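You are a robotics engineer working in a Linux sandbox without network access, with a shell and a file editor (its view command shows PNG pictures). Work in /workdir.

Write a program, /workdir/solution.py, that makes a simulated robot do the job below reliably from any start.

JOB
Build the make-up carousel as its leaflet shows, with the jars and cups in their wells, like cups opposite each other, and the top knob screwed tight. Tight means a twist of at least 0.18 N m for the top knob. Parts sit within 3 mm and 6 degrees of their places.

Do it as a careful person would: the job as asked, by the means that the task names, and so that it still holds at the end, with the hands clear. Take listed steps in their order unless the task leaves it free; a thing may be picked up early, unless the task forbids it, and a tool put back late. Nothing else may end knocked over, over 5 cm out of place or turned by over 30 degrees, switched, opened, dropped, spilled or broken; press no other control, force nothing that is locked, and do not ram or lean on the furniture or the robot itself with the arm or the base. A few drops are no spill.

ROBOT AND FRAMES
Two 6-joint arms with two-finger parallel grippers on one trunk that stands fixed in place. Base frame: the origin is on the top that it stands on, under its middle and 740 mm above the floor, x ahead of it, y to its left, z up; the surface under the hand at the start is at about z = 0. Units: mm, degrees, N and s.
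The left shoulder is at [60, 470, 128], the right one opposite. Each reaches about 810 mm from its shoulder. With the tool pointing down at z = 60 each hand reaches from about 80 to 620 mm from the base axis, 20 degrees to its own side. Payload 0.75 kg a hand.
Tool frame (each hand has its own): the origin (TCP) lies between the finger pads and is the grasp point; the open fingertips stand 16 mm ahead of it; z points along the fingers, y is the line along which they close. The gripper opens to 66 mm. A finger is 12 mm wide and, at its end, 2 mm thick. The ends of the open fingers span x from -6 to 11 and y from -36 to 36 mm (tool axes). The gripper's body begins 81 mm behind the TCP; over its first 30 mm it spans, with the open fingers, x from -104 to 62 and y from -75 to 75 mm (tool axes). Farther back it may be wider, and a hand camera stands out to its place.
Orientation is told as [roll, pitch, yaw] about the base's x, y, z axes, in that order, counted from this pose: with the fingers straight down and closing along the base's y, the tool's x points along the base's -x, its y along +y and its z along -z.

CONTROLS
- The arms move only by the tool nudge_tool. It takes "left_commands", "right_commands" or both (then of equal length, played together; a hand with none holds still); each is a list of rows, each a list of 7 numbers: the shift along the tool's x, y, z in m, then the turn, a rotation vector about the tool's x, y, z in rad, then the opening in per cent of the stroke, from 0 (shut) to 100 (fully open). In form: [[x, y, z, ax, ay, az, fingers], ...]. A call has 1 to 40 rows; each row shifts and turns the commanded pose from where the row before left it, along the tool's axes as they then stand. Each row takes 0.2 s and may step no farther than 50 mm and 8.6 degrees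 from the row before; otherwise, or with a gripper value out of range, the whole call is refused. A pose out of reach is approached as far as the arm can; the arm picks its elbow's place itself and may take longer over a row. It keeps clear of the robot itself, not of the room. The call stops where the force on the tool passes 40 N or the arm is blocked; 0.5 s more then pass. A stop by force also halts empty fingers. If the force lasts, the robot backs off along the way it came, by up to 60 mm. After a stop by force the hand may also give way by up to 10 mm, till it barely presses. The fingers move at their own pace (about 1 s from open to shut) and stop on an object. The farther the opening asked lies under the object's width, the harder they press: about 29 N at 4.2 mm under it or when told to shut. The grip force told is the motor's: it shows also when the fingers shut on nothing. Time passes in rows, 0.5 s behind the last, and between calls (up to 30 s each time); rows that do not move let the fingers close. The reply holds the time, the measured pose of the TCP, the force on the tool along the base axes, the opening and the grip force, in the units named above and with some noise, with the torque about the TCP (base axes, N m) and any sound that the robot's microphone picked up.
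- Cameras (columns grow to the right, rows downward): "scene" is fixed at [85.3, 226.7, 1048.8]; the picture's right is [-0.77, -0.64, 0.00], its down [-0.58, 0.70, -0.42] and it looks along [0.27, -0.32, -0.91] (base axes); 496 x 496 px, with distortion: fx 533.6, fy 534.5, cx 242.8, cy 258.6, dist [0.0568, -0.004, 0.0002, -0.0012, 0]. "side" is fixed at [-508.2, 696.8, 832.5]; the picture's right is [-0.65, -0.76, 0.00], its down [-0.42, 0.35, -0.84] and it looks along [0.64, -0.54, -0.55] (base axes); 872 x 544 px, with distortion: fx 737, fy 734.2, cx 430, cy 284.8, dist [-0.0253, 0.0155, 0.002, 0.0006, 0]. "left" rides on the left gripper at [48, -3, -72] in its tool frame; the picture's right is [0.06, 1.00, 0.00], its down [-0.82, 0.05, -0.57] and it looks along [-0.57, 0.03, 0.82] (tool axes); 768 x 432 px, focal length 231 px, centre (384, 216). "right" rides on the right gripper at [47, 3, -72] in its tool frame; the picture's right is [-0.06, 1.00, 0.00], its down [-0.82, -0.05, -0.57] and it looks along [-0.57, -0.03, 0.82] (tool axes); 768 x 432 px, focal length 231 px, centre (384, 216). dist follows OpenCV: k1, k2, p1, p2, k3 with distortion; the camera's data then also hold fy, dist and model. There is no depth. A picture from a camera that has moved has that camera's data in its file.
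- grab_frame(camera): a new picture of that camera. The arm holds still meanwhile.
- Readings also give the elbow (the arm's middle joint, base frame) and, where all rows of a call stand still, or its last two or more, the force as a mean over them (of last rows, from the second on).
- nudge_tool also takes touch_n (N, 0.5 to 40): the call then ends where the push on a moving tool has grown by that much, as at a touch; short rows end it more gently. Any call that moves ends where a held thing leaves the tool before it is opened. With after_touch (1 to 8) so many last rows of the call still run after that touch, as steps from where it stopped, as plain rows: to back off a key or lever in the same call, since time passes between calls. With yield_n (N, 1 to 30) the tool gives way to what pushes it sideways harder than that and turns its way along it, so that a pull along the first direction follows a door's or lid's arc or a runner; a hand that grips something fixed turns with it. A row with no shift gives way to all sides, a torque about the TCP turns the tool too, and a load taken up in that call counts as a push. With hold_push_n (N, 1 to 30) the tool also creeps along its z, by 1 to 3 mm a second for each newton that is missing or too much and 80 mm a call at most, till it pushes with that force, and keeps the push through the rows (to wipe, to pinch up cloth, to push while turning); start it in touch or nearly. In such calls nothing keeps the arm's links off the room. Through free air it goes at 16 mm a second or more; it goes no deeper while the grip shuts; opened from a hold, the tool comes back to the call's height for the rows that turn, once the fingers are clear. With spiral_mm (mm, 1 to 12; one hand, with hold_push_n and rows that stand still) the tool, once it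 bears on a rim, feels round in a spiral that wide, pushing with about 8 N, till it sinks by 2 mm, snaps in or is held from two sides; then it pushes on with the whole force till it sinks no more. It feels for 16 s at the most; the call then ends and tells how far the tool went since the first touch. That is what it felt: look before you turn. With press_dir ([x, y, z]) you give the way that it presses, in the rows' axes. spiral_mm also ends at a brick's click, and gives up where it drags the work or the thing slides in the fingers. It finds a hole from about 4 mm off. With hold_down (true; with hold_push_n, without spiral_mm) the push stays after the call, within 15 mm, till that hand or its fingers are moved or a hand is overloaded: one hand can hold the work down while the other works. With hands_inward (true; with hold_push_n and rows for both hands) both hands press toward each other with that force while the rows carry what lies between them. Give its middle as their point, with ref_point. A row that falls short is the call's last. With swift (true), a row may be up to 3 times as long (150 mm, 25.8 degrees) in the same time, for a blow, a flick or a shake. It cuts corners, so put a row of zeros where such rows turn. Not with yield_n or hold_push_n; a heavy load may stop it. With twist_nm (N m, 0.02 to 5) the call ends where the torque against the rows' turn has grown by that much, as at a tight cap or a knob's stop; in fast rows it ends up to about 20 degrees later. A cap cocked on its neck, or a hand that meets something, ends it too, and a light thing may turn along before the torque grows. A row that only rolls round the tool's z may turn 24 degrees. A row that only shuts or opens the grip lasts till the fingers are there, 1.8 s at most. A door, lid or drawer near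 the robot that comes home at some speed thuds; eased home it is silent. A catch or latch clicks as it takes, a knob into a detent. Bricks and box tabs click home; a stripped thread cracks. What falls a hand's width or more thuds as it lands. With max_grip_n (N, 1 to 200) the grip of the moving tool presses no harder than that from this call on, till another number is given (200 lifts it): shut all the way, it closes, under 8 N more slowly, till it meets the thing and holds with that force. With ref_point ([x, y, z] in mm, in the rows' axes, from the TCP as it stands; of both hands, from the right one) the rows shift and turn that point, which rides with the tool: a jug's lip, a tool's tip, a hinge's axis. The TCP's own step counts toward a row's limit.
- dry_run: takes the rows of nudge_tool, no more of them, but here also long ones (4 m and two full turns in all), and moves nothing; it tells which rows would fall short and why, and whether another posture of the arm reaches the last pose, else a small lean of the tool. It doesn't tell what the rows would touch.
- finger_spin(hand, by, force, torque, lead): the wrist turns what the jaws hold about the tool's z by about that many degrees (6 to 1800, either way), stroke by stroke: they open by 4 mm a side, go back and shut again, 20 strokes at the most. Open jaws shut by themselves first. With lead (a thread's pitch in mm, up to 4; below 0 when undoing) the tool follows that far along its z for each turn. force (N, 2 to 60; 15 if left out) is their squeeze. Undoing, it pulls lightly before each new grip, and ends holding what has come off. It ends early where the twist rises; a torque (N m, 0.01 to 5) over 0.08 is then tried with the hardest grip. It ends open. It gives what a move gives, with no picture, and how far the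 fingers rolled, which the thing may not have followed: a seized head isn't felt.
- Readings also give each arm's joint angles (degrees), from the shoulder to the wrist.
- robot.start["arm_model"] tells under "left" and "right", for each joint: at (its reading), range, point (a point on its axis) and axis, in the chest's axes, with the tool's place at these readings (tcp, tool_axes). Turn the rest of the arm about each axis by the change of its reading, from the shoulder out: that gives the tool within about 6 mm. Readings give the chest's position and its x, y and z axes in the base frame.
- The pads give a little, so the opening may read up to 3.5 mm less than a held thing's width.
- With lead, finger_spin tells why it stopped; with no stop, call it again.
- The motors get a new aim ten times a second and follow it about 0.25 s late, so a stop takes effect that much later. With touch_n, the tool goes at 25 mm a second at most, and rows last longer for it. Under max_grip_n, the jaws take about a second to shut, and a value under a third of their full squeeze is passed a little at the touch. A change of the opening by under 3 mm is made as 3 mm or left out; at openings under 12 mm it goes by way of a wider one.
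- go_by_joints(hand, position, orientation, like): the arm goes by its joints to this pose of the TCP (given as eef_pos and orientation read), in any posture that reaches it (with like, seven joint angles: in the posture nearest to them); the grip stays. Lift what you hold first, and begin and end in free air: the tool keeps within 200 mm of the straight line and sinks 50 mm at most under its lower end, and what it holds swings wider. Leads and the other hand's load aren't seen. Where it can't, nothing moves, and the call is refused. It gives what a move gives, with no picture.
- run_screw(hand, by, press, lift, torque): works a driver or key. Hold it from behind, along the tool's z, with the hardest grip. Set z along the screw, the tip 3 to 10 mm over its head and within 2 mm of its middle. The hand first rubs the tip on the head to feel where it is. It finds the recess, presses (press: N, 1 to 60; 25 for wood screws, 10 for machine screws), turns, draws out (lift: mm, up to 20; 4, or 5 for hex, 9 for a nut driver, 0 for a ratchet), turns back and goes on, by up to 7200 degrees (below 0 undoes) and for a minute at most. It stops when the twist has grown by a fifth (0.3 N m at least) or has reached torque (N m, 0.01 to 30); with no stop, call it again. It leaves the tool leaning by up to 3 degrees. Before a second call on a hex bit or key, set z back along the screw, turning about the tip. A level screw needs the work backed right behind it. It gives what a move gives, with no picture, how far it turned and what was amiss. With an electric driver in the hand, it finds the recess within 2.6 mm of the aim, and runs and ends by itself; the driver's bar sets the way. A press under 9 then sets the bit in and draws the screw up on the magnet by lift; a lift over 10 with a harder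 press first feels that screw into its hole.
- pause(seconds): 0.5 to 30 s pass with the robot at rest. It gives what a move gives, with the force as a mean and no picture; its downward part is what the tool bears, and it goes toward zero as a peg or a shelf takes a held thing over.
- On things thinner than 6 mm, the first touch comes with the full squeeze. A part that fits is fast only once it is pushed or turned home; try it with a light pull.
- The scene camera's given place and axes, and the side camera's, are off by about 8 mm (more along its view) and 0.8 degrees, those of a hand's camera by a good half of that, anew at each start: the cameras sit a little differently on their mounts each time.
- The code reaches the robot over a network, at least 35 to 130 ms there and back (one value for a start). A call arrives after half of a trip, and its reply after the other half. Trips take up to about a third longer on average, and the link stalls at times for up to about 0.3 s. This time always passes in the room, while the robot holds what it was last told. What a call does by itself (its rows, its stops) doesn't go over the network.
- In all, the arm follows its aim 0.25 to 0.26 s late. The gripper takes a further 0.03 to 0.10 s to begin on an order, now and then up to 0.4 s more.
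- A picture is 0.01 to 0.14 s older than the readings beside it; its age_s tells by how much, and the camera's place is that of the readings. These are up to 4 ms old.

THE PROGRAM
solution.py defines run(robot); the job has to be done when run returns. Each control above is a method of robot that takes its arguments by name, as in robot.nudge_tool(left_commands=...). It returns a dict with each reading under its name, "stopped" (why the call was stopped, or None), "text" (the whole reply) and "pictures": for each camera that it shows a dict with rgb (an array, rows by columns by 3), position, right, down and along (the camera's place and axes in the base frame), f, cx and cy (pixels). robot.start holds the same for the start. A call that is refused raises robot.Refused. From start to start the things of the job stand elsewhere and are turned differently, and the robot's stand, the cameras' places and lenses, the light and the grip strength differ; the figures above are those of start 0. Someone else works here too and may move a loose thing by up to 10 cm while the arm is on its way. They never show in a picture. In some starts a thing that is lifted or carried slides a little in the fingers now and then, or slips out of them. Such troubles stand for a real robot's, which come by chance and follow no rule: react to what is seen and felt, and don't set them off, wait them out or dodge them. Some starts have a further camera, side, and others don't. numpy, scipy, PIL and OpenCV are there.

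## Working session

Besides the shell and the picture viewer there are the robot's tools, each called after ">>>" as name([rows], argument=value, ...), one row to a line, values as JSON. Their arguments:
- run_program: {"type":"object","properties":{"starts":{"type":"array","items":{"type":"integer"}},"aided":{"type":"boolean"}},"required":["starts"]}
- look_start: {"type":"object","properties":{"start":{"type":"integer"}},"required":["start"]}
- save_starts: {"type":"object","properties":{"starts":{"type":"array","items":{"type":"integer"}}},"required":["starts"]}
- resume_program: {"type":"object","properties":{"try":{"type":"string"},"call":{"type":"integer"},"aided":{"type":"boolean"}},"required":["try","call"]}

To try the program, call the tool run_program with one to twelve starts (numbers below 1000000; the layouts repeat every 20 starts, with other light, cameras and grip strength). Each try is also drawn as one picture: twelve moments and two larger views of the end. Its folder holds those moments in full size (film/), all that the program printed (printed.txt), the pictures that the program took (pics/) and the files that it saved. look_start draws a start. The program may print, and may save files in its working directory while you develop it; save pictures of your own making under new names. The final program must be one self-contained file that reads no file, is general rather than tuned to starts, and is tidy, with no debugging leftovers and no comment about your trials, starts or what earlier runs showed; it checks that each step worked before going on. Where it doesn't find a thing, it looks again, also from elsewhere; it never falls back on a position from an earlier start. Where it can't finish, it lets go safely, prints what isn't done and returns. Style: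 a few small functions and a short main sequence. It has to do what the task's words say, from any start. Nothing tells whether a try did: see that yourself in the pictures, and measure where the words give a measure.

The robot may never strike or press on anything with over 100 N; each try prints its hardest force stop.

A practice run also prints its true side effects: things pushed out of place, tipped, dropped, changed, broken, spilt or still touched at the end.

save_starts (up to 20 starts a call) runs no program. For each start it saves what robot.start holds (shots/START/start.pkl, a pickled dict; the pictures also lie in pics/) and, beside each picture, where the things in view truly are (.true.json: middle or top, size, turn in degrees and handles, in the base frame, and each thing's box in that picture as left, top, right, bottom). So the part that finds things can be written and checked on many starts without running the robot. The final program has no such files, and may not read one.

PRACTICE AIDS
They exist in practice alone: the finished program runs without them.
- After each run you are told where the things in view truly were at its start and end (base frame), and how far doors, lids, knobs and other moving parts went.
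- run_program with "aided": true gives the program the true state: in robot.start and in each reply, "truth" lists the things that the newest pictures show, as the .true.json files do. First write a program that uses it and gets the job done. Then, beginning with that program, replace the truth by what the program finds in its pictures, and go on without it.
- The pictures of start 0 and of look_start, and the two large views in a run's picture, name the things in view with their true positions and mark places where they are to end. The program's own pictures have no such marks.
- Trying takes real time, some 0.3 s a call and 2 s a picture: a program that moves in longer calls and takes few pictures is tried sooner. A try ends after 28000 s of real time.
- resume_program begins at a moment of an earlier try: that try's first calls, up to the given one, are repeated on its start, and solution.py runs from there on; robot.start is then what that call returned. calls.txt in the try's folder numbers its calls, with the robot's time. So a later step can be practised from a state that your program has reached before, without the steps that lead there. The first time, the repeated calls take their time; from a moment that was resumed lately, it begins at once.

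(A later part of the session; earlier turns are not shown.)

>>> run_program(starts=[112,113,114,115,116,117,118,119,120,121,122,123])

```text
start 112: the program ran to its end; ended at 1940 s after 978 calls; force stops 0; side effects: none; picture: runs/037_start112/film.png
truly, at the start (base frame, mm): carousel foot middle [390.0, 15.0, 91.0], turned -90.0 degrees; bearing ring middle [350.0, 390.0, 13.0], turned -90.0 degrees; spacer sleeve middle [455.0, 416.0, 16.0], turned 8.0 degrees; collar middle [334.0, -122.0, 13.0], turned -49.0 degrees; large tier middle [425.0, 240.0, 39.0], turned -90.0 degrees; small tier middle [440.0, -185.0, 29.0], turned -90.0 degrees; divider middle [365.0, -335.0, 31.0], turned -90.0 degrees; powder jar middle [273.0, 119.0, 23.0], turned -87.0 degrees; tall cup middle [280.0, -109.0, 27.0], turned -117.0 degrees; divider middle [410.0, -335.0, 31.0], turned -90.0 degrees; powder jar middle [280.0, 210.0, 23.0], turned -90.0 degrees; low cup middle [322.0, -270.0, 21.0], turned -92.0 degrees; divider middle [455.0, -335.0, 31.0], turned -90.0 degrees; powder jar middle [288.0, 263.0, 23.0], turned -46.0 degrees; tall cup middle [108.0, -307.0, 19.0], turned 19.0 degrees; divider middle [500.0, -335.0, 31.0], turned -90.0 degrees
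truly, at the end (base frame, mm): carousel foot middle [161.0, 6.0, 83.0], turned 165.0 degrees; bearing ring middle [160.0, 6.0, 19.0], turned -113.0 degrees; spacer sleeve middle [161.0, 7.0, 94.0], turned -146.0 degrees; collar middle [160.0, 6.0, 148.0], turned -62.0 degrees; large tier middle [161.0, 6.0, 55.0], turned -124.0 degrees; small tier middle [161.0, 7.0, 123.0], turned -33.0 degrees; divider middle [203.0, -22.0, 48.0], turned 146.0 degrees; powder jar middle [106.0, -5.0, 42.0], turned 146.0 degrees; tall cup middle [203.0, 15.0, 125.0], turned -145.0 degrees; divider middle [133.0, -35.0, 48.0], turned -124.0 degrees; powder jar middle [172.0, -49.0, 42.0], turned 92.0 degrees; low cup middle [152.0, 49.0, 119.0], turned -29.0 degrees; divider middle [120.0, 34.0, 48.0], turned -34.0 degrees; powder jar middle [150.0, 61.0, 42.0], turned 96.0 degrees; tall cup middle [118.0, -2.0, 125.0], turned -49.0 degrees; divider middle [188.0, 47.0, 48.0], turned 56.0 degrees
 2 [-0.1 -0.4 0.6]
   grip 28.70 23.50
 stroke 0.50 176.21 ft 0.06
   sight #825 [-0.1 -0.2 -0.5 -0.1 -0.1 -0.0] 0.91 1.00
   settle 4 [0.1 0.0 2.9]
   grip 29.00 24.40
 stroke 0.43 175.72 ft 0.06
   sight #845 [0.1 0.1 -0.1 -0.0 -0.0 0.0] 0.87 1.00
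   settle 3 [0.3 -0.9 -0.7]
   grip 28.40 24.10
 stroke 0.43 175.59 ft 0.06
   sight #864 [-0.2 0.2 -1.1 -0.1 -0.1 0.0] 0.90 1.00
   settle 2 [-0.9 -0.2 1.1]
   grip 29.00 24.20
 stroke 0.50 174.49 ft 0.09
   sight #882 [-0.0 -0.2 -0.3 -0.1 -0.1 0.0] 0.91 1.00
   settle 3 [-0.6 0.3 2.8]
   grip 28.40 24.40
 stroke 0.38 174.20 ft 0.08
   sight #901 [0.2 0.2 -0.4 -0.0 -0.1 -0.0] 0.84 1.00
   settle 4 [-0.4 -0.1 -0.6]
   grip 29.00 24.00
 stroke 0.53 173.80 ft 0.09
   sight #921 [-0.3 0.1 -0.8 -0.0 -0.1 -0.0] 0.90 1.00
   settle 4 [1.0 -0.0 0.7]
   grip 28.40 24.50
 stroke 0.39 172.98 ft 0.06
   sight #941 [0.0 0.1 -0.8 -0.0 -0.1 0.0] 0.84 1.00
   settle 2 [0.3 -0.7 0.6]
   grip 29.00 23.60
 stroke 0.50 172.21 ft 0.06
   sight #959 [0.1 0.2 -0.1 0.0 -0.0 -0.0] 0.85 1.00
   settle 2 [0.4 -0.2 2.0]
   grip 28.40 24.30
 stroke 2.26 172.07 ft 0.36
   sight #973 [0.2 0.4 -0.8 0.1 0.0 0.0] 0.95 1.00
The carousel is built and its knob is tight.



................................................................................................................................................................................................................................................................................................................................................................................................................................................................................................................................................................................................................................................................................................................................................................................................................................................................................................................................................................................................................................................................................................................................................................................................................................................
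SUMMARY t 1940.1 cpu 134 steps 20
248#110 pick bearing ring: the bearing ring is no longer there

start 113: the program ran to its end; ended at 2245 s after 1192 calls; force stops 0; side effects: none; picture: runs/037_start113/film.png
truly, at the start (base frame, mm): carousel foot middle [390.0, 15.0, 91.0], turned -90.0 degrees; bearing ring middle [380.0, 387.0, 13.0], turned 110.0 degrees; spacer sleeve middle [440.0, 390.0, 16.0], turned -90.0 degrees; collar middle [282.0, 15.0, 13.0], turned 60.0 degrees; large tier middle [425.0, 240.0, 39.0], turned -90.0 degrees; small tier middle [418.0, -184.0, 29.0], turned -150.0 degrees; divider middle [365.0, -335.0, 31.0], turned -90.0 degrees; powder jar middle [280.0, 145.0, 23.0], turned -90.0 degrees; tall cup middle [290.0, -115.0, 27.0], turned -90.0 degrees; divider middle [410.0, -335.0, 31.0], turned -90.0 degrees; powder jar middle [280.0, 210.0, 23.0], turned -90.0 degrees; low cup middle [277.0, -197.0, 21.0], turned 136.0 degrees; divider middle [455.0, -335.0, 31.0], turned -90.0 degrees; powder jar middle [296.0, 264.0, 23.0], turned -162.0 degrees; tall cup middle [230.0, -362.0, 23.0], turned -100.0 degrees; divider middle [500.0, -335.0, 31.0], turned -90.0 degrees
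truly, at the end (base frame, mm): carousel foot middle [171.0, -5.0, 83.0], turned 139.0 degrees; bearing ring middle [171.0, -6.0, 19.0], turned -7.0 degrees; spacer sleeve middle [171.0, -5.0, 94.0], turned 152.0 degrees; collar middle [171.0, -6.0, 148.0], turned 119.0 degrees; large tier middle [172.0, -5.0, 55.0], turned -9.0 degrees; small tier middle [171.0, -5.0, 123.0], turned 171.0 degrees; divider middle [179.0, 43.0, 48.0], turned -99.0 degrees; powder jar middle [216.0, 27.0, 42.0], turned 6.0 degrees; tall cup middle [146.0, 29.0, 125.0], turned -23.0 degrees; divider middle [123.0, 2.0, 48.0], turned -9.0 degrees; powder jar middle [139.0, 39.0, 42.0], turned -44.0 degrees; low cup middle [205.0, 20.0, 119.0], turned 113.0 degrees; divider middle [164.0, -54.0, 48.0], turned 81.0 degrees; powder jar middle [204.0, -50.0, 42.0], turned -176.0 degrees; tall cup middle [196.0, -41.0, 125.0], turned -173.0 degrees; divider middle [220.0, -13.0, 48.0], turned -9.0 degrees
.00
   settle 2 [-0.3 -0.2 -0.0]
   grip 28.20 22.80
!! 2144#1129 stroke: the left arm was stopped: stopped in row 3 (left hand): the held thing left the tool; the commanded pose is no
Trouble: the left arm was stopped: stopped in row 3 (left hand): the held thing left the tool; the commanded pose is now the measured one.
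survey 14 pictures [247.5 -406.5] [526.5 430.5]
   base #1174 [0.0 0.2 -0.5 0.0 0.0 3.5] 0.85 0.32
   sight #1175 [0.4 0.1 -0.2 -0.1 -0.0 -0.0] 0.83 1.00
   settle 3 [0.3 0.6 -1.0]
   grip 29.10 22.70
 stroke 2.45 171.75 ft 0.30
   sight #1187 [0.2 -0.4 0.2 -0.2 -0.0 -0.0] 0.94 1.00
The carousel is built and its knob is tight.



................................................................................................................................................................................................................................................................................................................................................................................................................................................................................................................................................................................................................................................................................................................................................................................................................................................................................................................................................................................................................................................................................................................................................................................................................................................
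SUMMARY t 2245.0 cpu 172 steps 20
222#98 held foot [-6.0 -2.0 -0.1 -1.2 3.7 -0.1] 0.90
299#139 pick large tier: the large tier is no longer there
935#454 rearrange powder jar [202.7 410.7 0.0] 0.00
969#468 held powder jar [-0.3 0.1 -3.8 -0.2 -1.8 0.0] 1.00
1948#994 stroke: the right arm was stopped: stopped in row 3 (right hand): the held thing left the tool; the commanded pose is 
2043#1062 stroke: the left arm was stopped: stopped in row 3 (left hand): the held thing left the tool; the commanded pose is no
2144#1129 stroke: the left arm was stopped: stopped in row 3 (left hand): the held thing left the tool; the commanded pose is no

start 114: the program ran to its end; ended at 1888 s after 931 calls; force stops 0; side effects: none; picture: runs/037_start114/film.png
truly, at the start (base frame, mm): carousel foot middle [445.0, -95.0, 91.0], turned -88.0 degrees; bearing ring middle [175.0, 121.0, 5.0], turned 67.0 degrees; spacer sleeve middle [428.0, 333.0, 16.0], turned 17.0 degrees; collar middle [378.0, 14.0, 13.0], turned -22.0 degrees; large tier middle [425.0, 140.0, 39.0], turned -90.0 degrees; small tier middle [404.0, -304.0, 29.0], turned -92.0 degrees; divider middle [365.0, -435.0, 31.0], turned -90.0 degrees; powder jar middle [280.0, 45.0, 23.0], turned -90.0 degrees; tall cup middle [292.0, -199.0, 27.0], turned -11.0 degrees; divider middle [410.0, -435.0, 31.0], turned -90.0 degrees; powder jar middle [307.0, -46.0, 23.0], turned 85.0 degrees; low cup middle [373.0, -202.0, 21.0], turned -6.0 degrees; divider middle [455.0, -435.0, 31.0], turned -90.0 degrees; powder jar middle [280.0, 175.0, 23.0], turned -90.0 degrees; tall cup middle [195.0, -415.0, 19.0], turned 143.0 degrees; divider middle [500.0, -435.0, 31.0], turned -90.0 degrees
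truly, at the end (base frame, mm): carousel foot middle [147.0, 3.0, 83.0], turned 27.0 degrees; bearing ring middle [147.0, 4.0, 19.0], turned 57.0 degrees; spacer sleeve middle [147.0, 4.0, 94.0], turned -60.0 degrees; collar middle [147.0, 4.0, 148.0], turned 61.0 degrees; large tier middle [147.0, 3.0, 55.0], turned -108.0 degrees; small tier middle [147.0, 4.0, 123.0], turned -17.0 degrees; divider middle [194.0, -13.0, 48.0], turned 162.0 degrees; powder jar middle [98.0, -23.0, 42.0], turned -64.0 degrees; tall cup middle [184.0, 24.0, 125.0], turned -63.0 degrees; divider middle [162.0, 50.0, 48.0], turned -108.0 degrees; powder jar middle [197.0, 27.0, 42.0], turned 12.0 degrees; low cup middle [126.0, 41.0, 119.0], turned 72.0 degrees; divider middle [100.0, 18.0, 48.0], turned -18.0 degrees; powder jar middle [172.0, -46.0, 42.0], turned -93.0 degrees; tall cup middle [109.0, -17.0, 125.0], turned 152.0 degrees; divider middle [132.0, -46.0, 48.0], turned -108.0 degrees
.10
 stroke 0.72 177.49 ft 0.06
   sight #775 [-0.2 0.0 -0.6 0.1 -0.0 -0.0] 0.85 1.00
   settle 2 [0.3 -0.4 3.4]
   grip 28.90 33.20
 stroke 0.66 176.85 ft 0.06
   sight #793 [0.1 -0.2 -0.3 0.1 -0.1 -0.0] 0.86 1.00
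   settle 2 [-0.0 -0.1 3.2]
   grip 28.70 32.90
 stroke 0.71 176.50 ft 0.07
   sight #811 [-0.1 0.2 -0.8 0.0 -0.1 -0.0] 0.88 1.00
   settle 3 [-0.1 -0.1 1.1]
   grip 28.60 32.20
 stroke 0.54 175.66 ft 0.08
   sight #830 [0.0 0.1 -0.4 0.1 -0.0 -0.0] 0.85 1.00
   settle 3 [-0.1 0.5 3.1]
   grip 28.90 33.40
 stroke 0.64 175.24 ft 0.08
   sight #849 [0.1 0.1 -0.5 0.1 -0.1 0.0] 0.90 1.00
   settle 2 [0.8 0.1 0.6]
   grip 28.30 33.00
 stroke 0.60 174.74 ft 0.05
   sight #867 [0.0 -0.0 -0.6 0.1 -0.1 -0.0] 0.88 1.00
   settle 2 [0.4 0.0 2.4]
   grip 28.90 32.00
 stroke 0.66 174.11 ft 0.08
   sight #885 [0.2 0.1 -0.5 0.1 -0.2 -0.0] 0.88 1.00
   settle 2 [0.4 0.1 0.4]
   grip 28.10 33.30
 stroke 0.72 173.59 ft 0.11
   sight #903 [-0.1 0.2 -0.7 0.1 -0.0 -0.0] 0.89 1.00
   settle 2 [0.4 -0.4 4.8]
   grip 28.90 33.00
 stroke 2.35 172.89 ft 0.30
   sight #926 [-0.4 0.2 -0.7 -0.1 -0.1 -0.0] 0.88 1.00
The carousel is built and its knob is tight.



................................................................................................................................................................................................................................................................................................................................................................................................................................................................................................................................................................................................................................................................................................................................................................................................................................................................................................................................................................................................................................................................................................................................................................................................................................................
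SUMMARY t 1887.4 cpu 146 steps 20
216#95 held foot [-3.4 2.1 -0.2 1.0 1.8 -0.0] 0.95
1205#575 rearrange low cup [253.1 -479.1 8.8] 32.10

start 115: the program ran to its end; ended at 2186 s after 1113 calls; force stops 0; side effects: none; picture: runs/037_start115/film.png
truly, at the start (base frame, mm): carousel foot middle [402.0, 37.0, 91.0], turned -173.0 degrees; bearing ring middle [350.0, 390.0, 13.0], turned -90.0 degrees; spacer sleeve middle [400.0, 395.0, 16.0], turned 92.0 degrees; collar middle [286.0, -52.0, 13.0], turned -65.0 degrees; large tier middle [425.0, 240.0, 39.0], turned -90.0 degrees; small tier middle [417.0, -187.0, 29.0], turned -117.0 degrees; divider middle [365.0, -335.0, 31.0], turned -90.0 degrees; powder jar middle [272.0, 119.0, 23.0], turned 179.0 degrees; tall cup middle [290.0, -115.0, 27.0], turned -90.0 degrees; divider middle [410.0, -335.0, 31.0], turned -90.0 degrees; powder jar middle [303.0, 199.0, 23.0], turned 95.0 degrees; low cup middle [290.0, -183.0, 21.0], turned -90.0 degrees; divider middle [455.0, -335.0, 31.0], turned -90.0 degrees; powder jar middle [300.0, 277.0, 23.0], turned 173.0 degrees; tall cup middle [153.0, -347.0, 19.0], turned 55.0 degrees; divider middle [500.0, -335.0, 31.0], turned -90.0 degrees
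truly, at the end (base frame, mm): carousel foot middle [175.0, -4.0, 83.0], turned 60.0 degrees; bearing ring middle [175.0, -4.0, 19.0], turned -169.0 degrees; spacer sleeve middle [175.0, -4.0, 94.0], turned -20.0 degrees; collar middle [175.0, -4.0, 148.0], turned 101.0 degrees; large tier middle [175.0, -4.0, 55.0], turned 88.0 degrees; small tier middle [175.0, -4.0, 123.0], turned -93.0 degrees; divider middle [126.0, -2.0, 48.0], turned -2.0 degrees; powder jar middle [137.0, 36.0, 42.0], turned -148.0 degrees; tall cup middle [146.0, 28.0, 125.0], turned -17.0 degrees; divider middle [176.0, 46.0, 48.0], turned 88.0 degrees; powder jar middle [216.0, 34.0, 42.0], turned 178.0 degrees; low cup middle [207.0, 25.0, 119.0], turned -108.0 degrees; divider middle [174.0, -54.0, 48.0], turned 88.0 degrees; powder jar middle [213.0, -45.0, 42.0], turned 166.0 degrees; tall cup middle [203.0, -35.0, 125.0], turned -54.0 degrees; divider middle [224.0, -5.0, 48.0], turned 178.0 degrees
2 1.3]
   grip 29.00 22.00
 stroke 0.67 173.23 ft 0.09
   sight #945 [-0.1 0.1 -0.5 0.1 0.1 0.0] 0.90 1.00
   settle 2 [-0.3 0.7 1.9]
   grip 28.50 21.80
 stroke 2.12 172.68 ft 0.30
   sight #968 [3.3 -3.2 -0.2 -0.2 0.1 -0.0] 0.79 1.00
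   settle 2 [-0.6 0.3 0.8]
   grip 28.20 21.80
 stroke 1.71 172.44 ft 0.24
   sight #991 [2.7 -4.1 -1.1 0.0 -0.1 0.0] 0.38 1.00
!! 2000#991 stroke: the top knob is not on the post
Trouble: the top knob is not on the post.
survey 14 pictures [244.5 -406.5] [523.5 430.5]
   base #1038 [0.0 0.0 0.0 -0.0 0.0 5.1] 0.82 0.34
   sight #1039 [-0.1 0.2 -0.3 0.0 -0.0 0.0] 0.95 1.00
   settle 1 [-0.2 -0.4 -1.2]
   grip 29.00 21.60
 stroke 2.14 172.19 ft 0.32
   sight #1061 [2.3 -2.1 0.2 -0.1 0.2 -0.0] 0.82 1.00
   settle 1 [-0.0 -0.2 2.9]
   grip 29.10 21.90
 stroke 2.13 172.40 ft 0.26
   sight #1084 [0.1 -1.4 -0.1 -0.2 0.1 0.0] 0.82 1.00
   settle 1 [-0.3 -0.3 3.2]
   grip 29.10 22.00
 stroke 1.81 172.29 ft 0.26
   sight #1108 [-0.0 -0.1 -0.2 -0.0 -0.0 0.0] 0.91 1.00
The carousel is built and its knob is tight.



................................................................................................................................................................................................................................................................................................................................................................................................................................................................................................................................................................................................................................................................................................................................................................................................................................................................................................................................................................................................................................................................................................................................................................................................................................................
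SUMMARY t 2186.2 cpu 132 steps 20
230#98 held foot [-9.3 -2.4 -0.7 -1.3 4.4 -0.0] 0.88
267#117 insert bearing ring: the carousel is no longer there
1376#665 rearrange top knob [283.9 -4.6 8.0] 0.00
2000#991 stroke: the top knob is not on the post

start 116: the program ran to its end; ended at 1889 s after 951 calls; force stops 0; side effects: none; picture: runs/037_start116/film.png
truly, at the start (base frame, mm): carousel foot middle [400.0, -9.0, 91.0], turned -6.0 degrees; bearing ring middle [357.0, 411.0, 13.0], turned -139.0 degrees; spacer sleeve middle [482.0, 400.0, 16.0], turned 172.0 degrees; collar middle [342.0, 98.0, 13.0], turned -57.0 degrees; large tier middle [425.0, 240.0, 39.0], turned -90.0 degrees; small tier middle [440.0, -185.0, 29.0], turned -90.0 degrees; divider middle [365.0, -335.0, 31.0], turned -90.0 degrees; powder jar middle [280.0, 145.0, 23.0], turned -90.0 degrees; tall cup middle [332.0, -124.0, 27.0], turned 92.0 degrees; divider middle [410.0, -335.0, 31.0], turned -90.0 degrees; powder jar middle [280.0, 210.0, 23.0], turned -90.0 degrees; low cup middle [270.0, -126.0, 21.0], turned -84.0 degrees; divider middle [455.0, -335.0, 31.0], turned -90.0 degrees; powder jar middle [280.0, 275.0, 23.0], turned -90.0 degrees; tall cup middle [168.0, -278.0, 19.0], turned -169.0 degrees; divider middle [500.0, -335.0, 31.0], turned -90.0 degrees
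truly, at the end (base frame, mm): carousel foot middle [155.0, 9.0, 83.0], turned 103.0 degrees; bearing ring middle [154.0, 10.0, 19.0], turned 63.0 degrees; spacer sleeve middle [155.0, 9.0, 94.0], turned 10.0 degrees; collar middle [155.0, 9.0, 148.0], turned -77.0 degrees; large tier middle [154.0, 9.0, 55.0], turned 149.0 degrees; small tier middle [155.0, 9.0, 123.0], turned -32.0 degrees; divider middle [128.0, -35.0, 48.0], turned 58.0 degrees; powder jar middle [167.0, -45.0, 42.0], turned 95.0 degrees; tall cup middle [145.0, 50.0, 125.0], turned 154.0 degrees; divider middle [197.0, -18.0, 48.0], turned 148.0 degrees; powder jar middle [100.0, -4.0, 42.0], turned 144.0 degrees; low cup middle [196.0, 19.0, 119.0], turned -131.0 degrees; divider middle [112.0, 34.0, 48.0], turned -31.0 degrees; powder jar middle [142.0, 64.0, 42.0], turned 54.0 degrees; tall cup middle [165.0, -33.0, 125.0], turned -126.0 degrees; divider middle [181.0, 52.0, 48.0], turned 59.0 degrees
3.10
 stroke 0.69 176.41 ft 0.06
   sight #804 [0.3 -0.1 -0.3 -0.1 -0.0 -0.0] 0.89 1.00
   settle 2 [-0.3 0.5 2.6]
   grip 28.20 32.60
 stroke 0.72 176.13 ft 0.05
   sight #822 [-0.0 0.1 -0.6 0.0 -0.0 0.0] 0.90 1.00
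   settle 2 [0.2 -0.1 0.8]
   grip 28.80 33.00
 stroke 0.71 175.53 ft 0.07
   sight #840 [-0.2 0.3 -1.0 -0.0 -0.0 -0.0] 0.92 1.00
   settle 2 [0.5 -0.1 3.4]
   grip 28.20 32.60
 stroke 0.64 174.57 ft 0.07
   sight #858 [0.0 -0.1 -0.1 0.0 0.1 0.0] 0.89 1.00
   settle 2 [-0.2 -0.1 2.0]
   grip 29.00 32.60
 stroke 0.73 174.43 ft 0.06
   sight #876 [-0.0 0.1 -0.7 -0.0 0.0 0.0] 0.91 1.00
   settle 2 [-0.3 -0.4 1.4]
   grip 28.20 32.80
 stroke 0.71 173.75 ft 0.10
   sight #894 [0.1 0.1 -0.6 0.0 0.1 -0.0] 0.90 1.00
   settle 2 [0.1 0.0 1.5]
   grip 28.80 33.30
 stroke 0.79 173.17 ft 0.06
   sight #912 [-0.1 0.2 -0.5 0.0 0.0 -0.0] 0.88 1.00
   settle 2 [0.6 -0.6 3.1]
   grip 28.30 33.10
 stroke 0.89 172.63 ft 0.06
   sight #930 [0.0 0.1 -0.4 0.0 0.1 -0.0] 0.84 1.00
   settle 3 [0.3 -0.7 1.4]
   grip 28.80 33.00
 stroke 2.34 172.21 ft 0.30
   sight #946 [0.1 -0.5 -0.3 0.1 -0.0 -0.0] 0.92 1.00
The carousel is built and its knob is tight.



................................................................................................................................................................................................................................................................................................................................................................................................................................................................................................................................................................................................................................................................................................................................................................................................................................................................................................................................................................................................................................................................................................................................................................................................................................................
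SUMMARY t 1889.0 cpu 116 steps 20
529#248 held divider [-0.1 0.2 -2.7 -1.9 0.6 0.8] 0.88
1316#635 rearrange top knob [269.9 4.6 8.0] 0.00

start 117: the program ran to its end; ended at 1806 s after 913 calls; force stops 0; side effects: none; picture: runs/037_start117/film.png
truly, at the start (base frame, mm): carousel foot middle [390.0, 15.0, 91.0], turned -90.0 degrees; bearing ring middle [368.0, 385.0, 13.0], turned 163.0 degrees; spacer sleeve middle [484.0, 378.0, 16.0], turned -126.0 degrees; collar middle [357.0, 120.0, 13.0], turned -50.0 degrees; large tier middle [425.0, 240.0, 39.0], turned -90.0 degrees; small tier middle [440.0, -185.0, 29.0], turned -90.0 degrees; divider middle [365.0, -335.0, 31.0], turned -90.0 degrees; powder jar middle [280.0, 145.0, 23.0], turned -90.0 degrees; tall cup middle [309.0, -125.0, 27.0], turned -26.0 degrees; divider middle [410.0, -335.0, 31.0], turned -90.0 degrees; powder jar middle [271.0, 196.0, 23.0], turned 120.0 degrees; low cup middle [290.0, -183.0, 21.0], turned -90.0 degrees; divider middle [455.0, -335.0, 31.0], turned -90.0 degrees; powder jar middle [280.0, 275.0, 23.0], turned -90.0 degrees; tall cup middle [181.0, -303.0, 19.0], turned 9.0 degrees; divider middle [500.0, -335.0, 31.0], turned -90.0 degrees
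truly, at the end (base frame, mm): carousel foot middle [170.0, 5.0, 83.0], turned 164.0 degrees; bearing ring middle [170.0, 5.0, 19.0], turned 80.0 degrees; spacer sleeve middle [171.0, 5.0, 94.0], turned 161.0 degrees; collar middle [170.0, 5.0, 148.0], turned -123.0 degrees; large tier middle [171.0, 4.0, 55.0], turned -13.0 degrees; small tier middle [170.0, 5.0, 123.0], turned -102.0 degrees; divider middle [183.0, 54.0, 48.0], turned -104.0 degrees; powder jar middle [200.0, -43.0, 42.0], turned -87.0 degrees; tall cup middle [206.0, 28.0, 125.0], turned -53.0 degrees; divider middle [219.0, -7.0, 48.0], turned -14.0 degrees; powder jar middle [218.0, 34.0, 42.0], turned -9.0 degrees; low cup middle [146.0, 42.0, 119.0], turned -24.0 degrees; divider middle [122.0, 16.0, 48.0], turned -14.0 degrees; powder jar middle [123.0, -26.0, 42.0], turned 164.0 degrees; tall cup middle [134.0, -17.0, 125.0], turned -18.0 degrees; divider middle [160.0, -44.0, 48.0], turned -103.0 degrees
-0.3 0.0 -0.0 0.0] 0.95 1.00
   settle 2 [-0.2 -0.5 2.6]
   grip 28.30 30.10
 stroke 0.61 176.68 ft 0.10
   sight #780 [0.1 -0.2 -0.5 0.0 -0.0 0.0] 0.95 1.00
   settle 2 [0.1 -0.8 1.4]
   grip 28.90 29.90
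 stroke 0.61 176.16 ft 0.08
   sight #798 [0.2 -0.0 -0.7 0.0 0.0 0.0] 0.95 1.00
   settle 3 [-0.7 0.3 3.8]
   grip 28.30 30.30
 stroke 0.58 175.44 ft 0.07
   sight #817 [-0.1 0.2 -0.6 0.0 -0.0 0.0] 0.96 1.00
   settle 2 [0.1 -0.1 0.9]
   grip 28.90 29.80
 stroke 0.62 174.89 ft 0.09
   sight #835 [0.0 0.0 -0.6 0.0 -0.0 0.0] 0.96 1.00
   settle 4 [-0.5 -0.3 2.9]
   grip 28.30 30.20
 stroke 0.54 174.30 ft 0.06
   sight #855 [-0.1 -0.0 -0.8 0.1 -0.1 0.0] 0.94 1.00
   settle 2 [0.2 -0.5 3.3]
   grip 28.90 30.10
 stroke 0.69 173.53 ft 0.09
   sight #873 [0.0 -0.2 -0.5 0.0 0.0 -0.0] 0.91 1.00
   settle 2 [-0.2 -0.1 2.4]
   grip 28.30 29.50
 stroke 0.64 173.03 ft 0.08
   sight #891 [-0.0 0.0 -0.5 0.0 -0.0 -0.0] 0.94 1.00
   settle 2 [-0.1 -0.3 3.4]
   grip 28.90 29.80
 stroke 2.25 172.50 ft 0.35
   sight #908 [0.0 0.3 -0.1 0.1 -0.0 0.0] 0.88 1.00
The carousel is built and its knob is tight.



................................................................................................................................................................................................................................................................................................................................................................................................................................................................................................................................................................................................................................................................................................................................................................................................................................................................................................................................................................................................................................................................................................................................................................................................................................................
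SUMMARY t 1806.0 cpu 148 steps 20
222#97 held foot [-2.6 -1.2 -0.2 -0.7 1.9 0.0] 0.93
843#409 held powder jar [0.1 -0.3 -4.2 0.1 -0.3 0.0] 1.00
1220#608 rearrange top knob [267.9 -43.6 8.0] 0.00

start 118: the program ran to its end; ended at 1885 s after 936 calls; force stops 0; side effects: none; picture: runs/037_start118/film.png
truly, at the start (base frame, mm): carousel foot middle [390.0, 15.0, 91.0], turned -90.0 degrees; bearing ring middle [377.0, 419.0, 13.0], turned -80.0 degrees; spacer sleeve middle [480.0, 409.0, 16.0], turned 144.0 degrees; collar middle [291.0, 99.0, 13.0], turned -24.0 degrees; large tier middle [425.0, 240.0, 39.0], turned -90.0 degrees; small tier middle [440.0, -185.0, 29.0], turned -90.0 degrees; divider middle [365.0, -335.0, 31.0], turned -90.0 degrees; powder jar middle [278.0, 2.0, 23.0], turned -14.0 degrees; tall cup middle [290.0, -115.0, 27.0], turned -90.0 degrees; divider middle [410.0, -335.0, 31.0], turned -90.0 degrees; powder jar middle [280.0, 210.0, 23.0], turned -90.0 degrees; low cup middle [335.0, -254.0, 21.0], turned -20.0 degrees; divider middle [455.0, -335.0, 31.0], turned -90.0 degrees; powder jar middle [280.0, 275.0, 23.0], turned -90.0 degrees; tall cup middle [159.0, -259.0, 19.0], turned -104.0 degrees; divider middle [500.0, -335.0, 31.0], turned -90.0 degrees
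truly, at the end (base frame, mm): carousel foot middle [163.0, -1.0, 83.0], turned 166.0 degrees; bearing ring middle [163.0, -1.0, 19.0], turned 112.0 degrees; spacer sleeve middle [163.0, -1.0, 94.0], turned -1.0 degrees; collar middle [163.0, -1.0, 148.0], turned -23.0 degrees; large tier middle [163.0, -1.0, 55.0], turned 125.0 degrees; small tier middle [163.0, -1.0, 123.0], turned -55.0 degrees; divider middle [191.0, -42.0, 48.0], turned 125.0 degrees; powder jar middle [108.0, 10.0, 42.0], turned -84.0 degrees; tall cup middle [170.0, 42.0, 125.0], turned -69.0 degrees; divider middle [122.0, -29.0, 48.0], turned -145.0 degrees; powder jar middle [153.0, -55.0, 42.0], turned -151.0 degrees; low cup middle [205.0, -8.0, 119.0], turned -70.0 degrees; divider middle [204.0, 27.0, 48.0], turned -145.0 degrees; powder jar middle [218.0, -11.0, 42.0], turned -61.0 degrees; tall cup middle [155.0, -43.0, 125.0], turned -83.0 degrees; divider middle [135.0, 41.0, 48.0], turned 124.0 degrees
.1 -0.0 -0.0] 0.88 1.00
   settle 2 [0.9 -0.3 0.5]
   grip 28.80 32.90
 stroke 0.54 175.99 ft 0.07
   sight #809 [0.1 -0.2 -0.8 -0.1 -0.0 0.0] 0.88 1.00
   settle 2 [0.3 0.5 4.0]
   grip 28.20 32.80
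 stroke 0.51 175.21 ft 0.07
   sight #827 [-0.0 0.2 -0.3 -0.1 -0.0 -0.0] 0.88 1.00
   settle 2 [0.5 -0.0 0.5]
   grip 28.80 33.20
 stroke 0.44 174.90 ft 0.07
   sight #845 [-0.0 0.3 -0.6 -0.0 -0.0 -0.0] 0.92 1.00
   settle 2 [0.5 -0.6 2.1]
   grip 28.20 32.30
 stroke 0.49 174.26 ft 0.09
   sight #863 [0.2 -0.2 -0.6 -0.1 -0.1 0.0] 0.90 1.00
   settle 2 [-0.2 -0.2 2.2]
   grip 29.10 32.50
 stroke 0.48 173.65 ft 0.06
   sight #881 [-0.2 0.1 -0.5 -0.0 -0.0 0.0] 0.91 1.00
   settle 2 [0.1 0.1 3.5]
   grip 28.20 33.00
 stroke 0.55 173.15 ft 0.06
   sight #899 [0.1 -0.0 -0.6 -0.0 0.0 -0.0] 0.88 1.00
   settle 2 [0.3 0.3 1.2]
   grip 29.10 33.30
 stroke 0.60 172.54 ft 0.08
   sight #917 [-0.1 0.0 -0.4 -0.1 -0.0 -0.0] 0.91 1.00
   settle 3 [-0.6 -0.0 3.3]
   grip 28.20 32.70
 stroke 2.26 172.13 ft 0.27
   sight #931 [0.7 0.3 -0.4 0.1 0.0 -0.0] 0.94 1.00
The carousel is built and its knob is tight.



................................................................................................................................................................................................................................................................................................................................................................................................................................................................................................................................................................................................................................................................................................................................................................................................................................................................................................................................................................................................................................................................................................................................................................................................................................................
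SUMMARY t 1884.7 cpu 110 steps 20
656#305 rearrange powder jar [278.3 1.3 8.0] 0.00
966#450 held powder jar [2.1 -0.2 -1.6 -0.6 -3.2 -0.0] 0.72
1314#637 rearrange top knob [272.2 -46.0 8.0] 0.00

start 119: the program ran to its end; ended at 2185 s after 1127 calls; force stops 0; side effects: none; picture: runs/037_start119/film.png
truly, at the start (base frame, mm): carousel foot middle [390.0, -85.0, 91.0], turned -90.0 degrees; bearing ring middle [192.0, 194.0, 5.0], turned -87.0 degrees; spacer sleeve middle [444.0, 326.0, 16.0], turned 131.0 degrees; collar middle [272.0, -23.0, 13.0], turned -90.0 degrees; large tier middle [425.0, 140.0, 39.0], turned -90.0 degrees; small tier middle [440.0, -285.0, 29.0], turned -90.0 degrees; divider middle [365.0, -435.0, 31.0], turned -90.0 degrees; powder jar middle [290.0, 32.0, 23.0], turned 32.0 degrees; tall cup middle [325.0, -191.0, 27.0], turned 30.0 degrees; divider middle [410.0, -435.0, 31.0], turned -90.0 degrees; powder jar middle [280.0, 110.0, 23.0], turned -90.0 degrees; low cup middle [290.0, -283.0, 21.0], turned -90.0 degrees; divider middle [455.0, -435.0, 31.0], turned -90.0 degrees; powder jar middle [280.0, 175.0, 23.0], turned -90.0 degrees; tall cup middle [304.0, -394.0, 27.0], turned -173.0 degrees; divider middle [500.0, -435.0, 31.0], turned -90.0 degrees
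truly, at the end (base frame, mm): carousel foot middle [157.0, 7.0, 83.0], turned 11.0 degrees; bearing ring middle [157.0, 6.0, 19.0], turned -106.0 degrees; spacer sleeve middle [157.0, 7.0, 94.0], turned 60.0 degrees; collar middle [157.0, 7.0, 148.0], turned -73.0 degrees; large tier middle [157.0, 6.0, 55.0], turned 9.0 degrees; small tier middle [157.0, 7.0, 123.0], turned 7.0 degrees; divider middle [149.0, 55.0, 48.0], turned -81.0 degrees; powder jar middle [190.0, 51.0, 42.0], turned 87.0 degrees; tall cup middle [124.0, 33.0, 125.0], turned 133.0 degrees; divider middle [109.0, -2.0, 48.0], turned 10.0 degrees; powder jar middle [202.0, -26.0, 42.0], turned -6.0 degrees; low cup middle [184.0, 41.0, 119.0], turned -77.0 degrees; divider middle [206.0, 14.0, 48.0], turned -170.0 degrees; powder jar middle [112.0, 39.0, 42.0], turned -105.0 degrees; tall cup middle [191.0, -19.0, 125.0], turned -52.0 degrees; divider middle [165.0, -42.0, 48.0], turned -81.0 degrees
.91 1.00
   settle 2 [0.9 -0.3 0.9]
   grip 28.80 29.20
 stroke 0.46 173.79 ft 0.06
   sight #1008 [0.1 -0.0 -0.7 0.1 0.1 -0.0] 0.91 1.00
   settle 5 [0.6 -0.3 2.6]
   grip 28.30 28.70
 stroke 0.52 173.12 ft 0.06
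   sight #1029 [-0.1 0.5 -0.4 0.1 0.1 0.0] 0.89 1.00
   settle 4 [0.4 0.3 1.1]
   grip 28.80 29.20
 stroke 2.16 172.72 ft 0.37
   sight #1060 [-2.5 -0.5 3.3 0.0 0.1 0.0] 0.38 1.00
!! 2083#1060 stroke: the top knob is not on the post
Trouble: the top knob is not on the post.
survey 14 pictures [244.5 -499.5] [523.5 337.5]
   base #1108 [-0.2 -0.7 -0.2 -0.0 0.1 0.0] 0.89 0.32
   sight #1109 [0.3 -0.2 -0.6 0.0 0.0 -0.0] 0.92 1.00
   settle 1 [0.4 -0.6 -0.7]
   grip 28.30 29.20
 stroke 2.65 172.09 ft 0.44
   sight #1122 [0.0 -0.4 -0.2 0.0 0.0 0.0] 0.96 1.00
The carousel is built and its knob is tight.



................................................................................................................................................................................................................................................................................................................................................................................................................................................................................................................................................................................................................................................................................................................................................................................................................................................................................................................................................................................................................................................................................................................................................................................................................................................
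SUMMARY t 2185.3 cpu 170 steps 20
213#94 held foot [-0.2 0.5 -3.7 0.1 0.2 -0.0] 0.89
621#291 held divider [0.6 -0.1 -3.1 -0.0 0.3 -0.2] 0.98
865#414 pick powder jar: the fingers did not get the powder jar
984#472 held powder jar [-1.4 -1.4 -1.8 -4.7 2.1 0.0] 0.78
1293#623 rearrange low cup [246.5 -501.2 5.5] 25.39
1327#637 held low cup [-1.8 0.7 -5.8 1.9 2.2 -0.0] 0.68
1437#698 pick top knob: the top knob is no longer there
2083#1060 stroke: the top knob is not on the post

start 120: the program ran to its end; ended at 1815 s after 879 calls; force stops 0; side effects: none; picture: runs/037_start120/film.png
truly, at the start (base frame, mm): carousel foot middle [415.0, -115.0, 91.0], turned -16.0 degrees; bearing ring middle [364.0, 297.0, 13.0], turned -159.0 degrees; spacer sleeve middle [482.0, 331.0, 16.0], turned 93.0 degrees; collar middle [272.0, -23.0, 13.0], turned -90.0 degrees; large tier middle [425.0, 140.0, 39.0], turned -90.0 degrees; small tier middle [440.0, -285.0, 29.0], turned -90.0 degrees; divider middle [365.0, -435.0, 31.0], turned -90.0 degrees; powder jar middle [294.0, 40.0, 23.0], turned 21.0 degrees; tall cup middle [290.0, -215.0, 27.0], turned -90.0 degrees; divider middle [410.0, -435.0, 31.0], turned -90.0 degrees; powder jar middle [280.0, 110.0, 23.0], turned -90.0 degrees; low cup middle [283.0, -78.0, 21.0], turned -113.0 degrees; divider middle [455.0, -435.0, 31.0], turned -90.0 degrees; powder jar middle [361.0, 13.0, 23.0], turned -52.0 degrees; tall cup middle [233.0, -485.0, 24.0], turned -35.0 degrees; divider middle [500.0, -435.0, 31.0], turned -90.0 degrees
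truly, at the end (base frame, mm): carousel foot middle [161.0, 6.0, 83.0], turned -24.0 degrees; bearing ring middle [161.0, 6.0, 19.0], turned 32.0 degrees; spacer sleeve middle [161.0, 7.0, 94.0], turned -63.0 degrees; collar middle [161.0, 7.0, 148.0], turned -172.0 degrees; large tier middle [162.0, 6.0, 55.0], turned 92.0 degrees; small tier middle [161.0, 7.0, 123.0], turned -88.0 degrees; divider middle [112.0, 4.0, 48.0], turned 2.0 degrees; powder jar middle [203.0, -32.0, 42.0], turned -3.0 degrees; tall cup middle [190.0, 38.0, 125.0], turned -83.0 degrees; divider middle [160.0, 55.0, 48.0], turned 92.0 degrees; powder jar middle [200.0, 46.0, 42.0], turned 18.0 degrees; low cup middle [130.0, 36.0, 119.0], turned 62.0 degrees; divider middle [164.0, -45.0, 48.0], turned 92.0 degrees; powder jar middle [122.0, 43.0, 42.0], turned -37.0 degrees; tall cup middle [132.0, -24.0, 125.0], turned 100.0 degrees; powder jar middle [124.0, -36.0, 42.0], turned 88.0 degrees
ip 28.80 33.50
 stroke 0.57 176.25 ft 0.06
   sight #748 [0.0 -0.1 -0.6 0.2 0.0 -0.0] 0.89 1.00
   settle 2 [-0.1 -0.5 1.3]
   grip 28.40 32.80
 stroke 0.59 175.67 ft 0.08
   sight #766 [0.3 -0.2 -0.6 0.1 0.0 -0.0] 0.86 0.99
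   settle 4 [-0.8 0.3 2.2]
   grip 28.80 33.30
 stroke 0.57 175.12 ft 0.06
   sight #786 [-0.1 0.2 -0.6 0.1 0.1 -0.0] 0.91 1.00
   settle 2 [0.5 -0.1 2.8]
   grip 28.40 33.10
 stroke 0.54 174.52 ft 0.08
   sight #804 [0.1 -0.2 -0.5 0.1 0.0 0.0] 0.90 1.00
   settle 3 [0.1 -0.1 1.5]
   grip 28.80 32.80
 stroke 0.70 174.04 ft 0.07
   sight #823 [0.1 0.5 -0.7 0.1 0.0 -0.0] 0.89 1.00
   settle 3 [0.0 0.9 2.5]
   grip 28.00 32.70
 stroke 0.70 173.37 ft 0.08
   sight #842 [-0.2 -0.2 -0.6 0.1 0.1 0.0] 0.91 1.00
   settle 4 [-0.2 0.3 3.5]
   grip 28.80 33.10
 stroke 0.90 172.79 ft 0.12
   sight #862 [-0.1 0.4 -0.3 0.1 0.0 -0.0] 0.89 1.00
   settle 2 [0.8 -0.5 0.9]
   grip 28.40 33.40
 stroke 2.43 172.45 ft 0.37
   sight #874 [0.3 0.2 -0.5 0.1 -0.1 0.0] 0.96 1.00
The carousel is built and its knob is tight.



................................................................................................................................................................................................................................................................................................................................................................................................................................................................................................................................................................................................................................................................................................................................................................................................................................................................................................................................................................................................................................................................................................................................................................................................................................................
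SUMMARY t 1815.2 cpu 152 steps 20
528#242 held divider [-0.3 -0.0 -2.9 0.0 -1.3 -0.3] 0.88
847#395 held powder jar [-1.6 -0.8 -3.1 0.1 1.5 -0.0] 0.80
1041#492 rearrange tall cup [233.8 -486.4 6.8] 22.99
1080#506 held tall cup [1.2 -1.8 -2.3 -2.5 -1.5 -0.0] 0.79

start 121: the program ran to its end; ended at 1926 s after 930 calls; force stops 0; side effects: none; picture: runs/037_start121/film.png
truly, at the start (base frame, mm): carousel foot middle [390.0, -85.0, 91.0], turned -90.0 degrees; bearing ring middle [170.0, 125.0, 5.0], turned -19.0 degrees; spacer sleeve middle [411.0, 324.0, 16.0], turned 30.0 degrees; collar middle [441.0, 259.0, 13.0], turned 137.0 degrees; large tier middle [425.0, 140.0, 39.0], turned -90.0 degrees; small tier middle [428.0, -301.0, 29.0], turned -4.0 degrees; divider middle [365.0, -435.0, 31.0], turned -90.0 degrees; powder jar middle [289.0, 44.0, 23.0], turned 44.0 degrees; tall cup middle [271.0, -126.0, 27.0], turned 163.0 degrees; divider middle [410.0, -435.0, 31.0], turned -90.0 degrees; powder jar middle [280.0, 110.0, 23.0], turned -90.0 degrees; low cup middle [344.0, -193.0, 21.0], turned 121.0 degrees; divider middle [455.0, -435.0, 31.0], turned -90.0 degrees; powder jar middle [280.0, 175.0, 23.0], turned -90.0 degrees; tall cup middle [251.0, -492.0, 27.0], turned 39.0 degrees; divider middle [500.0, -435.0, 31.0], turned -90.0 degrees
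truly, at the end (base frame, mm): carousel foot middle [166.0, 1.0, 83.0], turned 16.0 degrees; bearing ring middle [165.0, 1.0, 19.0], turned -35.0 degrees; spacer sleeve middle [166.0, 1.0, 94.0], turned 116.0 degrees; collar middle [166.0, 1.0, 148.0], turned 31.0 degrees; large tier middle [166.0, 1.0, 55.0], turned -123.0 degrees; small tier middle [166.0, 1.0, 123.0], turned 59.0 degrees; divider middle [207.0, -26.0, 48.0], turned 147.0 degrees; powder jar middle [178.0, -53.0, 42.0], turned -35.0 degrees; tall cup middle [208.0, 12.0, 125.0], turned 135.0 degrees; divider middle [193.0, 43.0, 48.0], turned -123.0 degrees; powder jar middle [112.0, -10.0, 42.0], turned -139.0 degrees; low cup middle [156.0, 44.0, 119.0], turned -175.0 degrees; divider middle [139.0, -40.0, 48.0], turned -123.0 degrees; powder jar middle [221.0, 12.0, 42.0], turned 122.0 degrees; tall cup middle [125.0, -8.0, 125.0], turned 73.0 degrees; divider middle [125.0, 28.0, 48.0], turned 147.0 degrees
.84 1.00
   settle 3 [0.2 -0.3 4.5]
   grip 28.10 32.90
 stroke 0.58 177.19 ft 0.08
   sight #777 [0.2 -0.4 -0.6 0.0 0.0 0.0] 0.81 1.00
   settle 3 [-0.6 0.1 0.6]
   grip 28.90 33.30
 stroke 0.66 176.57 ft 0.05
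   sight #796 [-0.0 -0.4 -0.7 -0.0 0.0 -0.0] 0.83 1.00
   settle 2 [-0.6 0.6 1.3]
   grip 28.10 33.20
 stroke 0.62 175.84 ft 0.09
   sight #814 [-0.0 0.0 -0.5 -0.1 0.0 -0.0] 0.80 1.00
   settle 7 [-0.8 0.3 3.5]
   grip 28.90 32.70
 stroke 0.71 175.31 ft 0.08
   sight #837 [0.2 -0.1 -0.5 0.0 0.1 -0.0] 0.81 0.96
   settle 5 [0.2 -0.1 3.9]
   grip 28.10 32.60
 stroke 0.65 174.80 ft 0.08
   sight #858 [-0.0 -0.5 -0.5 -0.1 0.1 -0.0] 0.79 1.00
   settle 2 [0.1 0.9 -0.3]
   grip 28.90 33.30
 stroke 0.53 174.30 ft 0.08
   sight #876 [0.0 0.2 -0.7 -0.0 -0.0 -0.0] 0.88 1.00
   settle 2 [0.4 0.6 2.4]
   grip 28.10 32.80
 stroke 0.70 173.63 ft 0.07
   sight #894 [-0.1 -0.1 -0.5 -0.1 0.0 0.0] 0.86 1.00
   settle 2 [-0.2 0.9 2.9]
   grip 28.90 32.90
 stroke 0.71 173.11 ft 0.09
   sight #912 [0.0 -0.0 -0.5 -0.1 -0.0 0.0] 0.82 1.00
   settle 2 [0.1 0.4 3.0]
   grip 28.10 33.10
 stroke 2.45 172.60 ft 0.35
   sight #925 [0.0 0.3 0.1 -0.2 -0.0 -0.0] 0.86 1.00
The carousel is built and its knob is tight.



................................................................................................................................................................................................................................................................................................................................................................................................................................................................................................................................................................................................................................................................................................................................................................................................................................................................................................................................................................................................................................................................................................................................................................................................................................................
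SUMMARY t 1925.7 cpu 100 steps 20
1342#628 rearrange top knob [274.2 -33.6 8.0] 0.00

start 122: the program ran to its end; ended at 1855 s after 919 calls; force stops 0; side effects: none; picture: runs/037_start122/film.png
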